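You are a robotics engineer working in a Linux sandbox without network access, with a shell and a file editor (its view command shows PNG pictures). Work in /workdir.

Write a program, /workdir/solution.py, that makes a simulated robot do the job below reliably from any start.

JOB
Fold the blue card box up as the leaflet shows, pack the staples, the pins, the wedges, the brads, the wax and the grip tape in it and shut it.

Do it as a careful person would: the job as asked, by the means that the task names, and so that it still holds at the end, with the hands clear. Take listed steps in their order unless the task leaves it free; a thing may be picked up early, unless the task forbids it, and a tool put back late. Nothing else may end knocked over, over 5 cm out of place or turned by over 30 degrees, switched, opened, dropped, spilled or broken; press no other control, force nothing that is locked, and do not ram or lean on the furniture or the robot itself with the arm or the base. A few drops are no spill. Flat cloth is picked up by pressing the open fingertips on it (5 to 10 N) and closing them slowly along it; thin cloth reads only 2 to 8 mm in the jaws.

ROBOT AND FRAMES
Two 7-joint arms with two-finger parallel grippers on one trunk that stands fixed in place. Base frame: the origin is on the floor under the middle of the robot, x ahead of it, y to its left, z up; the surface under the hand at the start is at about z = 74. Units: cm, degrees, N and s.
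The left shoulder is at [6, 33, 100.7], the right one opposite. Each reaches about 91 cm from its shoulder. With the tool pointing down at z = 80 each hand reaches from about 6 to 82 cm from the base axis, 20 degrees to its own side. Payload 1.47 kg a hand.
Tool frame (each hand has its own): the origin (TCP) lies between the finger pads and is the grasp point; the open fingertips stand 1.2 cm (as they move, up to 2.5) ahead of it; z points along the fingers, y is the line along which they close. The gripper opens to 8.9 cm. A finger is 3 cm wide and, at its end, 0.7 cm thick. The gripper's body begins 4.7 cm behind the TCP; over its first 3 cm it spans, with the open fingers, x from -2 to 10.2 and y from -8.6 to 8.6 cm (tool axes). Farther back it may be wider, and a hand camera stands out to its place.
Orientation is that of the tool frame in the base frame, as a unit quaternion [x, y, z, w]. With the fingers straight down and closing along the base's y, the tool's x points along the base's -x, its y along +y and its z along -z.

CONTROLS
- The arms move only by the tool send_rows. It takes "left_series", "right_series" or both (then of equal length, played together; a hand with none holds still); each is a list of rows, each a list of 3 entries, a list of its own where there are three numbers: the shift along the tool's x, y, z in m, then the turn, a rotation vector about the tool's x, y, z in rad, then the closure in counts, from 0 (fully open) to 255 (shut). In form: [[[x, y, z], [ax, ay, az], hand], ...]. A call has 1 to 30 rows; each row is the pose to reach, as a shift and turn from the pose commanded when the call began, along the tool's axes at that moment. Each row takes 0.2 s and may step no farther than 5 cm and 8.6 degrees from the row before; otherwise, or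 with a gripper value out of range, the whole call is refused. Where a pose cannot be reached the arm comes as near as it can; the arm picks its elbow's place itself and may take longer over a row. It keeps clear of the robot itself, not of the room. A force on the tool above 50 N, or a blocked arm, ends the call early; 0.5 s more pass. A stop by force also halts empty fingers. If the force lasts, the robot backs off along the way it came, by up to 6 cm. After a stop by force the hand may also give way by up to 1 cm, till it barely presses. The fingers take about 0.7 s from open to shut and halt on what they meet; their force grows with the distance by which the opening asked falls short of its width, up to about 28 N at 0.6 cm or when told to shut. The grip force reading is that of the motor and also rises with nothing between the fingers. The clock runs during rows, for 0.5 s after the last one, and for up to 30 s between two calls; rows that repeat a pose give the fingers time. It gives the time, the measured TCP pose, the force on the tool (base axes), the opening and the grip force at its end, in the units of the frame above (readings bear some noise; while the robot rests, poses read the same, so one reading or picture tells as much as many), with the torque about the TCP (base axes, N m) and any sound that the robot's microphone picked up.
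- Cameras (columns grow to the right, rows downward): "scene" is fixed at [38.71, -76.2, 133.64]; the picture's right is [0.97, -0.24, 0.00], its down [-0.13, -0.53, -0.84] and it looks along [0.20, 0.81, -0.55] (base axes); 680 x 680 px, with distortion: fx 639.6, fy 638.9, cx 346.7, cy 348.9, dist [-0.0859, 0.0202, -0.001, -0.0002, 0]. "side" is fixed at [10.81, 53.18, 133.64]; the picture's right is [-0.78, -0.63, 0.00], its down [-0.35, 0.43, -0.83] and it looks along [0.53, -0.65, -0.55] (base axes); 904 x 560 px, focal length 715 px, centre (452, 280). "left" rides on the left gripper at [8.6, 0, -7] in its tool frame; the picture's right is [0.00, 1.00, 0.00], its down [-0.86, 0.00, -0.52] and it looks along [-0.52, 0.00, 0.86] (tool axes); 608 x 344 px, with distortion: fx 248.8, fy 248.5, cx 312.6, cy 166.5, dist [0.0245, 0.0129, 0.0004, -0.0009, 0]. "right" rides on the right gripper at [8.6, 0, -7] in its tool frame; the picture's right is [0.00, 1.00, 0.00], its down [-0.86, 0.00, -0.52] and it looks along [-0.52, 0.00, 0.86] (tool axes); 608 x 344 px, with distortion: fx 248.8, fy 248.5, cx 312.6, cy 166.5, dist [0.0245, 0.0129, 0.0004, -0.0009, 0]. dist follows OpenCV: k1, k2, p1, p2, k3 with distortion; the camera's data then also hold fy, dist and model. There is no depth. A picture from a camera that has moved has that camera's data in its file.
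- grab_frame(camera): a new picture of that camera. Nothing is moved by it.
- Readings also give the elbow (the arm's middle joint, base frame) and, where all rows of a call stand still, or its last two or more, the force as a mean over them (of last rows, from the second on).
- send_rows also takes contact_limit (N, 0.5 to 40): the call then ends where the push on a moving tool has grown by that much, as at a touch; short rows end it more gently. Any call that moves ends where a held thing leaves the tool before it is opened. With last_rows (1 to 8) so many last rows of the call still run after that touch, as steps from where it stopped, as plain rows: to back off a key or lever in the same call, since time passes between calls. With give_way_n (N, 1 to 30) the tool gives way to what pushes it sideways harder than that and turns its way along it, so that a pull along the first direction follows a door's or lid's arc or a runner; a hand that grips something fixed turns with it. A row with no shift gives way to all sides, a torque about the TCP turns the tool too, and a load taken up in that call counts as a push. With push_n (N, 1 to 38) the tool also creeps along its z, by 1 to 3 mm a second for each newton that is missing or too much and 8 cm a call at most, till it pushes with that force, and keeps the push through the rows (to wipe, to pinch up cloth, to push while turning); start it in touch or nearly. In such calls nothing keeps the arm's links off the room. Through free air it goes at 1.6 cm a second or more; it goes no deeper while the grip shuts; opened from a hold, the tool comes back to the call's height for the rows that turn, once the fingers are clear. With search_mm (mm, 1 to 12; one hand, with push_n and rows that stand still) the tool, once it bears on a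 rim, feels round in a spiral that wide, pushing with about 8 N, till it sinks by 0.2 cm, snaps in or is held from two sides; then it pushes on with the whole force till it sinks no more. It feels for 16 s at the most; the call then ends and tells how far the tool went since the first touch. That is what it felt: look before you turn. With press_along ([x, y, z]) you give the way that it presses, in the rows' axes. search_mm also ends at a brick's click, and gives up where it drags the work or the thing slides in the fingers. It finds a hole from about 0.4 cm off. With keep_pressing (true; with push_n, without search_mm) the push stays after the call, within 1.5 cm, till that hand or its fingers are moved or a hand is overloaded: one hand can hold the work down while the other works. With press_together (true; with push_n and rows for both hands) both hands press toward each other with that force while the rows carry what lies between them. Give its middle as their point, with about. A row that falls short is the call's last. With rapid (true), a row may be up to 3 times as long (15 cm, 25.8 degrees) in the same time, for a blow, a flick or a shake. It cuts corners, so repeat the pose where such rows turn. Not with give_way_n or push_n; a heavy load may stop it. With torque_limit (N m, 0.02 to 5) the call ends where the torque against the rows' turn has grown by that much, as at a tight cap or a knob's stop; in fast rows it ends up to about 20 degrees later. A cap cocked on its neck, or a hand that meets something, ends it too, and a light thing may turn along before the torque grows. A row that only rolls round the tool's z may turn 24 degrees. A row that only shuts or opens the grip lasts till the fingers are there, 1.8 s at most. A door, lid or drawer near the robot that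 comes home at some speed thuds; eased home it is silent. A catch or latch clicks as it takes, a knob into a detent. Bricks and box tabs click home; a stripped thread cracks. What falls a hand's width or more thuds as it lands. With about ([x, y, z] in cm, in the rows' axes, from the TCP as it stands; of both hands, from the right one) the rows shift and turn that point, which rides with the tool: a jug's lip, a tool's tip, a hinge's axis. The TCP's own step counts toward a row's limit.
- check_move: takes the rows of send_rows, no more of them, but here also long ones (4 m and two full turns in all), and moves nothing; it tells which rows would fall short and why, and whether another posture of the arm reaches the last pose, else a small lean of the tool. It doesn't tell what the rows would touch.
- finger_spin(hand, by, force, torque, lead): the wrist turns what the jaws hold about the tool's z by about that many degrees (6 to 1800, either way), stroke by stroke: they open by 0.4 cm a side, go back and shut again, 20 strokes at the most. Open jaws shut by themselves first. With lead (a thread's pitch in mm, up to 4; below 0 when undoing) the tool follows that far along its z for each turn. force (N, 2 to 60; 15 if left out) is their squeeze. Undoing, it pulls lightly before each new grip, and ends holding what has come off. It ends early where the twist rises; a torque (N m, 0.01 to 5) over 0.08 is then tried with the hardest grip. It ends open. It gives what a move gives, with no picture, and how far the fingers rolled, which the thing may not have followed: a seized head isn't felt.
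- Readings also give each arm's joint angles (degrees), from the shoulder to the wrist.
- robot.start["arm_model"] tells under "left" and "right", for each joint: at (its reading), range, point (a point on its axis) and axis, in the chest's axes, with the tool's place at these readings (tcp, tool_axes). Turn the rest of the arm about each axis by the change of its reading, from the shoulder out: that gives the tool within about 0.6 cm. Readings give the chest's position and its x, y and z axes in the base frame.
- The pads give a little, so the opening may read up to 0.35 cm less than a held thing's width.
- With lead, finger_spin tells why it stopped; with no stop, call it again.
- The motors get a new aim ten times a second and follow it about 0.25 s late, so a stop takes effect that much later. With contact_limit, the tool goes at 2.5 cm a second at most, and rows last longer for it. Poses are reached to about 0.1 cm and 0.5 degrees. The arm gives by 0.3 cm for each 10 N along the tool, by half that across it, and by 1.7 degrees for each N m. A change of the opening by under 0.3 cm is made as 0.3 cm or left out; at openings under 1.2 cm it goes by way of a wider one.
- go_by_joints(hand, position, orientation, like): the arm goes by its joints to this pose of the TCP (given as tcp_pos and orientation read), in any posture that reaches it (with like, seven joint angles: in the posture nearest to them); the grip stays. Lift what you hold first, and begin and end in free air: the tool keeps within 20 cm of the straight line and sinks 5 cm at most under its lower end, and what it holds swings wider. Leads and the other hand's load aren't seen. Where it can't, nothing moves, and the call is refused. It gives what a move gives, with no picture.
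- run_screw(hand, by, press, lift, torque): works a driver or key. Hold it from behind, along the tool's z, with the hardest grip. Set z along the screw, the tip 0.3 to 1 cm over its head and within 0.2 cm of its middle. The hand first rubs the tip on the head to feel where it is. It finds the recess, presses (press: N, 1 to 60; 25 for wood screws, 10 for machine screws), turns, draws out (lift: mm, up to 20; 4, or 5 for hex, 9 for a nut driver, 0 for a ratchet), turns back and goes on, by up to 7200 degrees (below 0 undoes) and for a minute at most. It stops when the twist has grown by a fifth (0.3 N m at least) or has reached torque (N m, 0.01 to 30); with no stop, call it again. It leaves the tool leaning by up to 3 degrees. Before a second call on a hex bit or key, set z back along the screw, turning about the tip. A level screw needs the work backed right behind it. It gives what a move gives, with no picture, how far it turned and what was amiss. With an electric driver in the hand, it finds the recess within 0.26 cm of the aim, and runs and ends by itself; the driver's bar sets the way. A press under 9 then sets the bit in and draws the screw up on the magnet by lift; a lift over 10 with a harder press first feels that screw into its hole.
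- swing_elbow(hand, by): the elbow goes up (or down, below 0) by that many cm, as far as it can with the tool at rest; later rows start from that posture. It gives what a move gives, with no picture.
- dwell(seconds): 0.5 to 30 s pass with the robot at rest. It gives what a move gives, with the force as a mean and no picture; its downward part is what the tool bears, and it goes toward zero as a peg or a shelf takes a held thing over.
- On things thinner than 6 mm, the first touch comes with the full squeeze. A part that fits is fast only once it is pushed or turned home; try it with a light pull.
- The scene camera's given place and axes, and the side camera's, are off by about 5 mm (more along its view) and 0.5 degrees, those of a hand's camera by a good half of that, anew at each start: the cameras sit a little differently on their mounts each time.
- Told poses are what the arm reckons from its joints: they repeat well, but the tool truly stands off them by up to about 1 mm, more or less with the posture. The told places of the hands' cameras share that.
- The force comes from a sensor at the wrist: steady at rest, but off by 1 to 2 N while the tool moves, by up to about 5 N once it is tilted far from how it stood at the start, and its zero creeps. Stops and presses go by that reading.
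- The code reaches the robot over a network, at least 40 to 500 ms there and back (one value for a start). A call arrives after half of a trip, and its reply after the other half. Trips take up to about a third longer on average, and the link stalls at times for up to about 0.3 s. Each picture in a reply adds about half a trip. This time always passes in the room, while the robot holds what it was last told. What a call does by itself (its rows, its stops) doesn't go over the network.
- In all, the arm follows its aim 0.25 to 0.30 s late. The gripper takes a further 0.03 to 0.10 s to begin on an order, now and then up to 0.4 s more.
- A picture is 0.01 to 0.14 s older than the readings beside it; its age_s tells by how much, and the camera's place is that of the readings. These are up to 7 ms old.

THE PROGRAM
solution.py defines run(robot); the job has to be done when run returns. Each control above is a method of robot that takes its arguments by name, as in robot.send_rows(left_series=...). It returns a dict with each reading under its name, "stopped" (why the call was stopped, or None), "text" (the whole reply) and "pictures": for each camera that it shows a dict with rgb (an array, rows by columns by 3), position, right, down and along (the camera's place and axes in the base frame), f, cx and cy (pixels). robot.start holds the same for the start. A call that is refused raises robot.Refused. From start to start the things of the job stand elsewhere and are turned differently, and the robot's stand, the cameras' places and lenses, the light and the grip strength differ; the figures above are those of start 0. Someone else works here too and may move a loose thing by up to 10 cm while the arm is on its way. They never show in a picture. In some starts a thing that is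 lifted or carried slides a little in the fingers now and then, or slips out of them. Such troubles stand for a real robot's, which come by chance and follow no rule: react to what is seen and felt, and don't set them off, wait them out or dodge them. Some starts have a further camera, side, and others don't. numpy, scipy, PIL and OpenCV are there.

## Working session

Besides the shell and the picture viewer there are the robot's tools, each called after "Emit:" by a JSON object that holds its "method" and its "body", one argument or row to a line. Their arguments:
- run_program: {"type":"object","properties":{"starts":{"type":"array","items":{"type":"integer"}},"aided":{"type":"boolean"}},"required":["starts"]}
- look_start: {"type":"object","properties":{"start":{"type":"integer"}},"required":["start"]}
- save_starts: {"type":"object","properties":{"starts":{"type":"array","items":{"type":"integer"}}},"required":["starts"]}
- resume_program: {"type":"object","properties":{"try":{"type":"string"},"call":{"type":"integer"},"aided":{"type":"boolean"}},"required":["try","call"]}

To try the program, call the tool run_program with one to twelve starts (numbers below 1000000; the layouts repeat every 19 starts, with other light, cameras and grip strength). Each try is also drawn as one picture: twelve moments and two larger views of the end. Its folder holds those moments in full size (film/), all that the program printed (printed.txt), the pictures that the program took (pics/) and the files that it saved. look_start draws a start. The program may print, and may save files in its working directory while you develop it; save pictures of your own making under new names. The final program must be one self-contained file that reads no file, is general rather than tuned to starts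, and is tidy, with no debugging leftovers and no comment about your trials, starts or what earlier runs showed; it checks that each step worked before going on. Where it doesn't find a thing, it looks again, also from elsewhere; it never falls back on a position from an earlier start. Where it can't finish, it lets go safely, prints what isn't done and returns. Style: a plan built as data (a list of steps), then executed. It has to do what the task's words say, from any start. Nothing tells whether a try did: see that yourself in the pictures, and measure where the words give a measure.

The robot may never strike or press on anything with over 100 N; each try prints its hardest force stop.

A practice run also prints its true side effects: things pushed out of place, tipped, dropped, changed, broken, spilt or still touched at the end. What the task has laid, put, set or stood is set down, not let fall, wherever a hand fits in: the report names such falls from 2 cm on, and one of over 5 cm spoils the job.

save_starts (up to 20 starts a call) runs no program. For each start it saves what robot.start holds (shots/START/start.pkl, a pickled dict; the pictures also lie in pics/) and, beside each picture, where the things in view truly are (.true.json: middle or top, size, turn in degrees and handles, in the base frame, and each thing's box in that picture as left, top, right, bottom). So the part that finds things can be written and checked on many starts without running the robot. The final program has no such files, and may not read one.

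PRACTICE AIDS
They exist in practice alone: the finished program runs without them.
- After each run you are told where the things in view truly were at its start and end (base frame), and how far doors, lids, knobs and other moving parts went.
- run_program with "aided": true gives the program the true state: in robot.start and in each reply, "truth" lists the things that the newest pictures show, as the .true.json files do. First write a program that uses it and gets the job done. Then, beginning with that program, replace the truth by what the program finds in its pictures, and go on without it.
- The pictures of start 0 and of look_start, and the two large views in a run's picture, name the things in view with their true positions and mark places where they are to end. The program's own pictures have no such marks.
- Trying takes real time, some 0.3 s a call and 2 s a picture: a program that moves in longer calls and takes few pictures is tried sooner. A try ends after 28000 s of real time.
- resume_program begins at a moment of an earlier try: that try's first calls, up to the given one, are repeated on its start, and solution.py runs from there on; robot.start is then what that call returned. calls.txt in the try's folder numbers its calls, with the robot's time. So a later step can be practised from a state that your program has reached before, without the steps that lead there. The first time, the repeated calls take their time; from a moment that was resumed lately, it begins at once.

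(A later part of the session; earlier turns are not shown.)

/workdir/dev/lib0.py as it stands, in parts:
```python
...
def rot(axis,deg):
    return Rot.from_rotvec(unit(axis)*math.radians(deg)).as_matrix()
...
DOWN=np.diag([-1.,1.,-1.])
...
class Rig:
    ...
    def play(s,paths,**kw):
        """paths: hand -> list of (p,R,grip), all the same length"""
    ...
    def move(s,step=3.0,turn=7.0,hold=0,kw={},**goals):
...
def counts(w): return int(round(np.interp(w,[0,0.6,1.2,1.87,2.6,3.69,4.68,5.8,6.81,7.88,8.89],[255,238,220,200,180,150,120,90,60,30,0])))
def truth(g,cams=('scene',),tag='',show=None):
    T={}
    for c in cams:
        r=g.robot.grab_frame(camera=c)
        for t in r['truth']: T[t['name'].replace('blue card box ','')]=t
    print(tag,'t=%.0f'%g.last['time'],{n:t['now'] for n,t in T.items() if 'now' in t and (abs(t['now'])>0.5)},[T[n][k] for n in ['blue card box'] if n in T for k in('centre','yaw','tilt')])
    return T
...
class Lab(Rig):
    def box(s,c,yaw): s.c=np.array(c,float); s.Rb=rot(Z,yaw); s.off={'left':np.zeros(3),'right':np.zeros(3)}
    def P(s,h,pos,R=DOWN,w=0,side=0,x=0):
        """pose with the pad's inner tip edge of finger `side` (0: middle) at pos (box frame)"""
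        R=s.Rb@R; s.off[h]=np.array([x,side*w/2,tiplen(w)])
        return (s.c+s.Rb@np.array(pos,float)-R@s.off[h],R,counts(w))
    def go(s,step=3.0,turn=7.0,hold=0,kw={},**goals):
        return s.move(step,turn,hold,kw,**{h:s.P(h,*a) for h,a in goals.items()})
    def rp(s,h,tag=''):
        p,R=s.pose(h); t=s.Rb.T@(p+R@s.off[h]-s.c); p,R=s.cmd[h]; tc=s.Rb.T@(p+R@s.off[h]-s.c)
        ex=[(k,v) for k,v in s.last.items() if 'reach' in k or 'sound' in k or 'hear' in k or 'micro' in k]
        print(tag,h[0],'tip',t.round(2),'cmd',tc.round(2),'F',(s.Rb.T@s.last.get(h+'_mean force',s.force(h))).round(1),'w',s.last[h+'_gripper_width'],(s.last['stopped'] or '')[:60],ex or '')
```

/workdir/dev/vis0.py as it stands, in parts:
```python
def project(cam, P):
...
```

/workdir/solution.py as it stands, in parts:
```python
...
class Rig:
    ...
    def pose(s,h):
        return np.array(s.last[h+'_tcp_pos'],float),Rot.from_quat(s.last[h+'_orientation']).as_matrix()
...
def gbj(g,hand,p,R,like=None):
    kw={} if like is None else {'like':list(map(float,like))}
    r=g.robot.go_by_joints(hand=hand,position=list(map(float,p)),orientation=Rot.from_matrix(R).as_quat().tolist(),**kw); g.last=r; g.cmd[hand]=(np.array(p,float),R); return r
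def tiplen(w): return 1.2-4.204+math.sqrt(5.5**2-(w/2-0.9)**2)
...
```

```bash
cd /workdir/dev && tail -8 ../runs/012_start17/calls.txt; cat > e8.py <<'E'
def run(robot):
    robot.start.setdefault('x',0)
    g=Lab(robot); g.box([43.7,0.3,74.0],2); W=5
    g.grip={'left':counts(5),'right':255}
    T2=rot(X,-30)@DOWN
    def face(a,r=3.5,T=T2,W=W):
        a=math.radians(a); return g.P('left',[0,8.65+r*math.cos(a)+0.15*math.sin(a),0.15+r*math.sin(a)-0.15*math.cos(a)],T,W,1)
    def away():
        g.go(left=([0,14.5,3],T2,W,1),step=0.5,hold=2)
    away(); truth(g,tag='released 133')
    robot.dwell(seconds=10); truth(g,tag='later')
    H=rot(X,40)@DOWN
    g.go(right=([0,1.5,2],H)); g.go(right=([0,-3,2],H)); g.go(right=([0,-3,-0.3],H),step=0.3,hold=2); g.rp('right')
    def fold(a,wait=0,n=1):
        g.go(left=([0,13,1.5],T2,W,1),step=0.7)
        g.move(left=face(60),step=0.5)
        g.play({'left':[face(x) for x in list(np.linspace(60,90,5))+[90,90]]}); g.rp('left','at 90')
        g.play({'left':[face(x) for x in list(np.linspace(90,a,12))+[a,a,a]]}); g.rp('left',a); truth(g,tag='held')
        if wait: robot.dwell(seconds=wait); g.move(left=g.cmd['left'],hold=2); g.rp('left',a)
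        g.play({'left':[face(x) for x in list(np.linspace(a,90,8))+[90,90]]}); g.rp('left','back at 90')
        away(); truth(g,tag='   released %d wait %d'%(a,wait))
    fold(135); fold(135,20)
    W=3
    fold(150)
    robot.dwell(seconds=30); truth(g,tag='later')
E
cat lib0.py kin.py e8.py > ../solution.py
```

```text
33 63.5 s send_rows
34 63.7 s grab_frame
35 67.5 s send_rows
36 67.6 s grab_frame
37 70.4 s send_rows
38 70.6 s grab_frame
39 101.3 s dwell
40 101.5 s grab_frame
```

Emit:
{"method": "resume_program", "body": {
  "try": "012_start17",
  "call": 37,
  "aided": true
}}

```text
start 17: the program ran to its end; ended at 191 s after 35 calls; force stops 0; side effects: spares box is still touched; picture: runs/013_start17/film.png
truly, at the start (base frame, cm): blue card box middle [43.6, 0.2, 74.1], turned -88.0 degrees; staples middle [39.2, 21.8, 74.9], turned -104.0 degrees; blue card box inside top [43.8, 0.2, 74.3], turned -88.0 degrees; pins middle [71.4, -16.6, 74.9], turned -67.0 degrees; wedges middle [31.6, 24.2, 74.9], turned -45.0 degrees; brads middle [56.2, -18.8, 74.9], turned 31.0 degrees; wax middle [47.7, -22.3, 74.9], turned -1.0 degrees; grip tape middle [46.8, 25.9, 74.9], turned -151.0 degrees; blue card box left back ear middle [52.5, 11.5, 74.1], turned to 0.0 degrees (shut 90.0, open 0.0); blue card box left lid wing middle [61.7, 10.8, 74.1], turned to 0.0 degrees (shut 90.0, open 0.0); blue card box right side middle [44.0, -10.9, 74.1], turned to 0.0 degrees (shut 90.0, open 0.0); blue card box left side middle [43.3, 11.3, 74.1], turned to 0.0 degrees (shut 90.0, open 0.0); blue card box right front ear middle [34.5, -11.2, 74.1], turned to -0.0 degrees (shut 90.0, open 0.0); blue card box right back ear middle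 [53.2, -10.6, 74.1], turned to 0.0 degrees (shut 90.0, open 0.0); blue card box lid middle [61.7, 0.8, 74.1], turned to -0.0 degrees (shut 90.0, open 0.0); blue card box back wall middle [52.9, 0.5, 74.1], turned to -0.0 degrees (shut 90.0, open 0.0)
truly, at the end (base frame, cm): blue card box middle [43.8, 0.4, 74.1], turned -88.0 degrees; staples middle [39.2, 21.8, 74.9], turned -104.0 degrees; blue card box inside top [44.0, 0.4, 74.3], turned -88.0 degrees; pins middle [71.4, -16.6, 74.9], turned -67.0 degrees; wedges middle [31.6, 24.2, 74.9], turned -45.0 degrees; brads middle [56.2, -18.8, 74.9], turned 31.0 degrees; wax middle [47.7, -22.3, 74.9], turned -1.0 degrees; grip tape middle [46.8, 25.9, 74.9], turned -151.0 degrees; blue card box left side middle [43.6, 9.5, 76.5], turned to 80.5 degrees (shut 90.0, open 0.0); blue card box right side middle [44.2, -10.6, 74.2], turned to 0.2 degrees (shut 90.0, open 0.0); blue card box back wall middle [53.2, 0.7, 74.1], turned to 0.1 degrees (shut 90.0, open 0.0); blue card box front wall middle [34.5, 0.1, 74.2], turned to 0.0 degrees (shut 90.0, open 0.0); blue card box left front ear middle [34.1, 9.4, 76.5], turned to -4.0 degrees (shut 90.0, open 0.0); blue card box left back ear middle [52.8, 9.9, 76.5], turned to -3.9 degrees (shut 90.0, open 0.0); blue card box right back ear middle [53.4, -10.3, 74.2], turned to 0.2 degrees (shut 90.0, open 0.0); blue card box right front ear middle [34.7, -10.9, 74.2], turned to 0.0 degrees (shut 90.0, open 0.0)
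truly, parts that move: blue card box left back ear turns from 90 (shut) to 0 (open) degrees: 0 at the start, -16.6 to 0.1 on the way, -3.9 at the end; blue card box left lid wing turns from 90 (shut) to 0 (open) degrees: 0 at the start, 0 to 0 on the way, 0 at the end; blue card box right side turns from 90 (shut) to 0 (open) degrees: 0 at the start, 0 to 0.2 on the way, 0.2 at the end; blue card box left side turns from 90 (shut) to 0 (open) degrees: 0 at the start, 0 to 142.4 on the way, 80.5 at the end; blue card box right front ear turns from 90 (shut) to 0 (open) degrees: -0 at the start, -0 to -0 on the way, 0 at the end; blue card box right back ear turns from 90 (shut) to 0 (open) degrees: 0 at the start, 0 to 0.2 on the way, 0.2 at the end; blue card box lid turns from 90 (shut) to 0 (open) degrees: -0 at the start, -0 to -0 on the way, -0 at the end; blue card box back wall turns from 90 (shut) to 0 (open) degrees: -0 at the start, -0 to 0.2 on the way, 0.1 at the end
released 133 t=74 {'left side': 71.5} [[43.7, 0.3, 74.1], -88.0, 0]
later t=74 {'left side': 71.5} [[43.7, 0.3, 74.1], -88.0, 0]
 r tip [-0.12 -3.12  0.47] cmd [-0.  -3.  -0.3] F [ -8.5 -10.4  46.3] w 0.0  
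at 90 l tip [0.01 8.89 3.62] cmd [0.   8.8  3.65] F [-0.4  1.2 -0.3] w 5.0  
135 l tip [0.01 6.36 2.81] cmd [0.   6.28 2.73] F [-0.8  1.6  3.1] w 5.0  
held t=99 {'left side': 132.0} [[43.7, 0.3, 74.1], -88.0, 0]
back at 90 l tip [-0.04  8.85  3.64] cmd [0.   8.8  3.65] F [-0.1  0.7 -0.1] w 5.0  
   released 135 wait 0 t=106 {'left side': 74.7} [[43.7, 0.3, 74.1], -88.0, 0]
at 90 l tip [0.   8.89 3.64] cmd [0.   8.8  3.65] F [-0.1  1.   0.2] w 5.0  
135 l tip [0.01 6.35 2.79] cmd [0.   6.28 2.73] F [-0.7  1.6  3. ] w 5.0  
held t=115 {'left side': 133.0} [[43.7, 0.3, 74.1], -88.0, 0]
135 l tip [0.05 6.37 2.78] cmd [0.   6.28 2.73] F [0.  1.7 2.7] w 5.0  
back at 90 l tip [0.02 8.79 3.66] cmd [0.   8.8  3.65] F [-0.2  0.7  0.2] w 5.0  
   released 135 wait 20 t=144 {'left side': 79.2} [[43.8, 0.4, 74.1], -88.0, 0]
at 90 l tip [0.04 8.82 3.65] cmd [0.   8.8  3.65] F [-0.4  0.9 -0.1] w 5.0  
150 l tip [0.03 6.11 2.23] cmd [-0.    5.69  2.03] F [-2.5  9.   8.3] w 5.12  
held t=153 {'left side': 142.4, 'left front ear': -16.6, 'left back ear': -16.6} [[43.8, 0.4, 74.1], -88.0, 0]
back at 90 l tip [-0.04  8.81  3.64] cmd [0.   8.8  3.65] F [-0.1  0.6  0. ] w 5.0  
   released 150 wait 0 t=160 {'left side': 80.5, 'left front ear': -4.0, 'left back ear': -4.0} [[43.8, 0.4, 74.1], -88.0, 0]
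later t=160 {'left side': 80.5, 'left front ear': -4.0, 'left back ear': -3.9} [[43.8, 0.4, 74.1], -88.0, 0]
```

```bash
cd /workdir/dev
cat > lab.py <<'E'
import glob, os
HAND={1:'left',-1:'right'}
class Lab2(Lab):
    """keeps commanded state across resume"""
    def __init__(s,robot,frm=None):
        Lab.__init__(s,robot); s.log={}; s.off={'left':np.zeros(3),'right':np.zeros(3)}; s.k=0
        if frm:
            L=pickle.load(open(f'/workdir/runs/{frm}/state.pkl','rb'))
            t=min(L,key=lambda t:abs(t-robot.start['time'])); print('resumed',t,robot.start['time'])
            s.cmd,s.grip,s.c,s.Rb,s.off=L[t]; s.log={k:v for k,v in L.items() if k<=t}
    def save(s):
        s.log[s.last['time']]=(dict(s.cmd),dict(s.grip),s.c,s.Rb,dict(s.off)); pickle.dump(s.log,open('state.pkl','wb'))
    def play(s,paths,**kw):
        r=Lab.play(s,paths,**kw)
        ex=[(k,v) for k,v in r.items() if 'out of reach' in k or 'sound' in k or 'hear' in k or 'micro' in k]
        if ex or r['stopped']: print('   !!',r['time'],ex,r['stopped'])
        for h in paths:
            if any(k.startswith(h+' hand out of') for k in r): s.cmd[h]=s.pose(h)
        s.save(); return r
    def seq(s,step=1.0,turn=6.0,hold=0,kw={},**keys):
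        """keys: hand -> list of (pos,R,w,side[,x]) in the box frame; the finger point is interpolated"""
        paths={}
        for h,ks in keys.items():
            path=[]; p0,R0=s.cmd[h]; w0=float(np.interp(-s.grip[h],[-255,-238,-220,-200,-180,-150,-120,-90,-60,-30,0],[0,0.6,1.2,1.87,2.6,3.69,4.68,5.8,6.81,7.88,8.89]))
            for k in ks:
                pos,R,w,side=k[:4]; x=k[4] if len(k)>4 else 0
                a=s.Rb.T@(p0+R0@[x,side*w0/2,tiplen(w0)]-s.c); Ra=s.Rb.T@R0; rv=Rot.from_matrix(Ra.T@R).as_rotvec()
                p1=s.P(h,pos,R,w,side,x)[0]
                n=max(1,int(np.ceil(max(np.linalg.norm(np.array(pos)-a),np.linalg.norm(p1-p0))/step)),int(np.ceil(np.degrees(np.linalg.norm(rv))/turn)))
                for t in np.arange(1,n+1)/n:
                    path.append(s.P(h,a+(np.array(pos)-a)*t,Ra@Rot.from_rotvec(rv*t).as_matrix(),w0+(w-w0)*t,side,x))
                p0,R0=path[-1][:2]; w0=w
            paths[h]=path
        n=max(map(len,paths.values()))+hold
        return s.play({h:p+[p[-1]]*(n-len(p)) for h,p in paths.items()},**kw)
    def jump(s,h,pos,R,like,w=0,side=0):
        p,R,_=s.P(h,pos,R,w,side); gbj(s,h,p,R,like); s.save()
    def look(s,tag='',cams=('scene',),rebox=False):
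        T={}
        for c in cams:
            r=s.robot.grab_frame(camera=c); s.k+=1
            im=r['pictures'][c]; P=s.c+[0,0,4]
            uv=project(im,P[None])[0]; sc=im['f']/np.linalg.norm(P-im['position'])*21
            if c in('left','right'): out=cv2.resize(im['rgb'][:,:,::-1],(480,272)); out=np.vstack([out,np.zeros((88,480,3),np.uint8)])
            else:
                M=np.array([[240/sc,0,240-uv[0]*240/sc],[0,240/sc,190-uv[1]*240/sc]]); out=cv2.warpAffine(im['rgb'][:,:,::-1],M,(480,360),flags=cv2.INTER_CUBIC)
            cv2.putText(out,f'{s.k} {tag}',(4,16),0,0.55,(0,255,255),2); cv2.imwrite('v%03d.png'%s.k,out)
            for t in r.get('truth',[]): T[t['name'].replace('blue card box ','')]=t
        b=T.get('blue card box'); d=''
        if b:
            d=(s.Rb.T@(np.array(b['centre'])-s.c))[:2].round(1),round(b['yaw']+90-math.degrees(math.atan2(s.Rb[1,0],s.Rb[0,0]))),b['tilt']
            if rebox: s.c=np.array(b['centre'][:2]+[74.0]); s.Rb=rot(Z,b['yaw']+90)
        sh=lambda n:''.join(w[0] for w in n.split())
        print(f'[{s.k}] {tag} t={s.last["time"]:.0f}',' '.join(f'{sh(n)}={t["now"]:.0f}' for n,t in sorted(T.items()) if 'now' in t and abs(t['now'])>0.5),d)
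        return T
FAR=rot(Z,180)@DOWN
def lean(R,du=0,dv=0):
    """top of the hand leans toward +u / +v by these degrees"""
    return rot(Y,du)@rot(X,-dv)@R
E
cat > sheet.py <<'E'
import sys,glob,cv2,numpy as np
d=sorted(glob.glob('/workdir/runs/*'))[-1] if len(sys.argv)<2 or sys.argv[1]=='-' else glob.glob(f'/workdir/runs/{sys.argv[1]}*')[0]
fs=sorted(glob.glob(d+'/v[0-9]*.png'))
if len(sys.argv)>2: fs=[d+'/v%03d.png'%int(a) for a in sys.argv[2:]]
ims=[cv2.imread(f) for f in fs][:16]; n=min(4,len(ims))
while len(ims)%n: ims.append(0*ims[0])
cv2.imwrite('/tmp/m.png',np.vstack([np.hstack(ims[i:i+n]) for i in range(0,len(ims),n)]))
E
cat > prim.py <<'E'
def fold_side(g,s,wait=15):
    h,o=HAND[s],HAND[-s]; f=s   # FAR: tool y = -v ; outer finger is side -s
    f=-s; W=5.0
    T=lean(FAR,dv=6*s); H=lean(FAR,dv=-40*s); T2=lean(FAR,dv=30*s)
    g.seq(step=3,**{h:[([0,14.3*s,8],T,W,f),([0,14.3*s,1.2],T,W,f)],o:[([0,-1*s,8],H,0,0),([0,0.5*s,1.5],H,0,0)]})
    g.seq(step=0.3,hold=1,**{o:[([0,0.5*s,-0.6],H,0,0)],h:[([0,14.3*s,-0.1],T,W,f)]}); g.rp(o)
    g.seq(step=0.3,hold=2,**{h:[([0,12.6*s,-0.1],T,W,f)]}); g.rp(h)
    def arc(a,r): a=math.radians(a); return ([0,s*(8.65+r*math.cos(a)),0.05+r*math.sin(a)],T,W,f)
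    g.seq(hold=1,**{h:[arc(a,3.95) for a in np.linspace(0,45,10)]}); g.rp(h)
    def face(a,r=3.5): a=math.radians(a); return ([0,s*(8.65+r*math.cos(a)+0.15*math.sin(a)),0.15+r*math.sin(a)-0.15*math.cos(a)],T2,W,f)
    g.seq(step=0.6,**{h:[arc(40,5.0),arc(25,5.5),([0,14.0*s,0.45],T2,W,f),([0,12.6*s,0.7],T2,W,f),([0,11.3*s,1.6],T2,W,f)]+[face(a) for a in (50,60,70,80,90,100,110,120,130,135)]},hold=2); g.rp(h)
    g.robot.dwell(seconds=wait)
    g.seq(step=1,**{h:[face(a) for a in (120,100,80,60)]+[([0,13*s,4],T2,W,f),([0,13*s,8],T2,W,f)]})
    g.seq(step=1,**{o:[([0,0.5*s,2],H,0,0),([0,-2*s,8],H,0,0)]})
def fold_ear(g,s,e,gap,wait=1):
    """e=-1 front, +1 back"""
    h=HAND[s]; f=s; W=8.89; T=lean(FAR,dv=10*s); w=2.6
    def at(u,v,w=w,W=W): return ([e*u,s*v,w],T,W,f)
    g.seq(step=3,**{h:[at(10.5,12.0,8),at(10.5,12.0)]})
    g.seq(step=0.7,hold=1,**{h:[at(10.5,9),at(10.3,7),at(9.3,5.5),at(8,5.0),at(6.5,5.0),at(5,5.0),at(3.5,5.2)]}); g.rp(h); g.look('ear pushed')
    g.seq(step=0.7,hold=3,**{h:[([e*3.2,s*9.2,w],T,4.0,-f),([e*3.2,s*9.2,w],T,gap,-f)]}); g.rp(h); g.look('ear pinched')
    g.robot.dwell(seconds=wait)
    g.seq(step=0.7,**{h:[([e*3.2,s*10.4,w],T,5.0,-f),([e*3.2,s*11.2,8],T,5.0,-f)]})
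def hold_base(g,o,u,v,R,force=22):
    g.seq(step=3,**{o:[([u,v,8],R,0,0),([u,v,1.3],R,0,0)]})
    g.seq(step=0.3,hold=1,**{o:[([u,v,0.45-force/25],R,0,0)]}); g.rp(o)
def let_go(g,o,dv=0):
    p,R=g.cmd[o]; g.move(step=1,**{o:(p+[0,0,2],R)}); g.move(**{o:(p+[0,0,9]+g.Rb@[0,dv,0],R)})
E
cat > e9.py <<'E'
def run(robot):
    g=Lab2(robot); g.box([43.65,0.25,74.0],2)
    g.jump('left',[0,16,18],FAR,[30,10,0,120,0,50,20]); g.jump('right',[0,-16,18],FAR,[30,10,0,120,0,50,20])
    fold_side(g,1); g.look('left side',rebox=True)
    fold_side(g,-1); g.look('right side',rebox=True)
    g.seq(step=3,left=[([0,16,10],FAR,0,0)])
    hold_base(g,'right',1,-3,lean(FAR,dv=-25))
    fold_ear(g,1,-1,2.0); g.look('left ear')
    let_go(g,'right',-12)
    hold_base(g,'left',1,3,lean(FAR,dv=25))
    fold_ear(g,-1,-1,1.0); g.look('right ear',('scene','side'))
E
echo 'cat /workdir/dev/{lib0,kin,vis0,lab,prim}.py /workdir/dev/$1 > /workdir/solution.py' > mk; chmod +x mk; bash mk e9.py
```

```text
(no output)
```

Emit:
{"method": "run_program", "body": {
  "starts": [17],
  "aided": true
}}

```text
start 17: the program ran to its end; ended at 136 s after 46 calls; force stops 0; side effects: spares box is still touched; spares box left side is still touched; picture: runs/014_start17/film.png
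truly, at the start (base frame, cm): blue card box middle [43.6, 0.2, 74.1], turned -88.0 degrees; staples middle [39.2, 21.8, 74.9], turned -104.0 degrees; blue card box inside top [43.8, 0.2, 74.3], turned -88.0 degrees; pins middle [71.4, -16.6, 74.9], turned -67.0 degrees; wedges middle [31.6, 24.2, 74.9], turned -45.0 degrees; brads middle [56.2, -18.8, 74.9], turned 31.0 degrees; wax middle [47.7, -22.3, 74.9], turned -1.0 degrees; grip tape middle [46.8, 25.9, 74.9], turned -151.0 degrees; blue card box left back ear middle [52.5, 11.5, 74.1], turned to 0.0 degrees (shut 90.0, open 0.0); blue card box left lid wing middle [61.7, 10.8, 74.1], turned to 0.0 degrees (shut 90.0, open 0.0); blue card box right side middle [44.0, -10.9, 74.1], turned to 0.0 degrees (shut 90.0, open 0.0); blue card box left side middle [43.3, 11.3, 74.1], turned to 0.0 degrees (shut 90.0, open 0.0); blue card box right front ear middle [34.5, -11.2, 74.1], turned to -0.0 degrees (shut 90.0, open 0.0); blue card box right back ear middle [53.2, -10.6, 74.1], turned to 0.0 degrees (shut 90.0, open 0.0); blue card box lid middle [61.7, 0.8, 74.1], turned to -0.0 degrees (shut 90.0, open 0.0); blue card box back wall middle [52.9, 0.5, 74.1], turned to -0.0 degrees (shut 90.0, open 0.0)
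truly, at the end (base frame, cm): blue card box middle [46.1, -3.3, 74.1], turned -100.0 degrees; staples middle [39.2, 21.8, 74.9], turned -104.0 degrees; blue card box inside top [46.2, -3.3, 74.3], turned -100.0 degrees; pins middle [71.0, -18.4, 74.9], turned -73.0 degrees; wedges middle [31.2, 23.3, 74.9], turned -40.0 degrees; brads middle [56.2, -18.8, 74.9], turned 31.0 degrees; wax middle [47.7, -22.3, 74.9], turned -1.0 degrees; grip tape middle [46.8, 25.9, 74.9], turned -151.0 degrees; blue card box left side middle [47.7, 6.6, 76.1], turned to 56.0 degrees (shut 90.0, open 0.0); blue card box left front ear middle [38.4, 7.8, 76.4], turned to 9.5 degrees (shut 90.0, open 0.0); blue card box right side middle [44.5, -12.3, 76.5], turned to 79.0 degrees (shut 90.0, open 0.0); blue card box right front ear middle [35.1, -10.7, 76.5], turned to -1.2 degrees (shut 90.0, open 0.0); blue card box front wall middle [36.9, -1.7, 74.2], turned to 0.1 degrees (shut 90.0, open 0.0); blue card box left back ear middle [56.9, 5.0, 76.1], turned to -0.9 degrees (shut 90.0, open 0.0); blue card box wall top middle [34.2, -1.2, 74.2], turned to -0.1 degrees (shut 90.0, open 0.0); blue card box back wall middle [55.2, -4.8, 74.2], turned to 0.1 degrees (shut 90.0, open 0.0)
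truly, parts that move: blue card box left back ear turns from 90 (shut) to 0 (open) degrees: 0 at the start, -0.9 to 0 on the way, -0.9 at the end; blue card box left lid wing turns from 90 (shut) to 0 (open) degrees: 0 at the start, 0 to 0 on the way, 0 at the end; blue card box right side turns from 90 (shut) to 0 (open) degrees: 0 at the start, 0 to 131.6 on the way, 79 at the end; blue card box left side turns from 90 (shut) to 0 (open) degrees: 0 at the start, 0 to 131.6 on the way, 56 at the end; blue card box right front ear turns from 90 (shut) to 0 (open) degrees: -0 at the start, -2.4 to -0 on the way, -1.2 at the end; blue card box right back ear turns from 90 (shut) to 0 (open) degrees: 0 at the start, -0.8 to 0.1 on the way, -0.8 at the end; blue card box lid turns from 90 (shut) to 0 (open) degrees: -0 at the start, -0 to -0 on the way, -0 at the end; blue card box back wall turns from 90 (shut) to 0 (open) degrees: -0 at the start, -0 to 0.8 on the way, 0.1 at the end
 r tip [0.08 0.47 0.51] cmd [-0.   0.5 -0.6] F [-7.2 -6.4 23.7] w 0.0  
 l tip [ 0.03 13.27  0.05] cmd [ 0.  12.6 -0.1] F [-0.7 11.4  5.2] w 5.19  
 l tip [ 0.03 12.2   2.94] cmd [-0.   11.44  2.84] F [-0.8 13.4  5.7] w 5.24  
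 l tip [-0.04  6.32  2.91] cmd [0.   6.28 2.73] F [-1.4  3.4  1.3] w 5.04  
[1] left side t=49 ls=78 (array([ 0.1, -0.1]), 0, 0)
 l tip [ 0.06 -0.54  0.52] cmd [ 0.  -0.5 -0.6] F [-6.7  5.9 24.4] w 0.0  
 r tip [  0.06 -13.27   0.04] cmd [ -0.  -12.6  -0.1] F [  0.6 -11.    4.7] w 5.19  
 r tip [  0.06 -12.23   2.94] cmd [  0.   -11.44   2.84] F [ -0.  -12.5   4.8] w 5.24  
 r tip [ 0.01 -6.35  2.89] cmd [-0.   -6.28  2.73] F [-1.2 -3.2  1.9] w 5.04  
[2] right side t=90 ls=75 rs=78 (array([0., 0.]), 0, 0)
 r tip [ 1.3  -3.3   1.04] cmd [ 1.   -3.   -0.43] F [-9.5 -7.7 34.1] w 0.0  
 l tip [-3.8   5.42  2.54] cmd [-3.5  5.2  2.6] F [-5.   6.4  1.6] w 8.81  
[3] ear pushed t=104 bw=1 fw=-3 lfe=22 ls=101 rbe=-1 rs=131 wt=1 (array([ 1.9, -4. ]), -12, 1)
 l tip [-3.25  9.17  2.58] cmd [-3.2  9.2  2.6] F [-0.5  1.  -0.2] w 2.0  
[4] ear pinched t=108 lfe=12 ls=92 rbe=-1 rs=131 wt=1 (array([ 2., -4.]), -12, 0)
[5] left ear t=112 lfe=10 ls=78 rbe=-1 rs=131 (array([ 2., -4.]), -12, 0)
 l tip [1.22 3.09 0.43] cmd [ 1.    3.   -0.43] F [-3.7  4.9 19. ] w 0.0  
 r tip [-3.48 -5.19  2.61] cmd [-3.5 -5.2  2.6] F [ 0.5 -0.2 -0.2] w 8.88  
[6] ear pushed t=127 iw=1 lbe=-1 lfe=10 ls=57 rs=79 (array([ 2.1, -3.5]), -12, 0)
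 r tip [-3.16 -8.82  3.07] cmd [-3.2 -9.2  2.6] F [-2.4  3.2  7.6] w 1.48  
[7] ear pinched t=131 iw=1 lbe=-1 lfe=10 ls=56 rfe=-1 rs=132 (array([ 2.1, -3.5]), -12, 0)
[9] right ear t=135 lbe=-1 lfe=10 ls=56 rfe=-1 rs=79 (array([ 2.2, -3.6]), -12, 0)
```

```bash
cd /workdir/dev; python3 sheet.py
```

```text
(no output)
```

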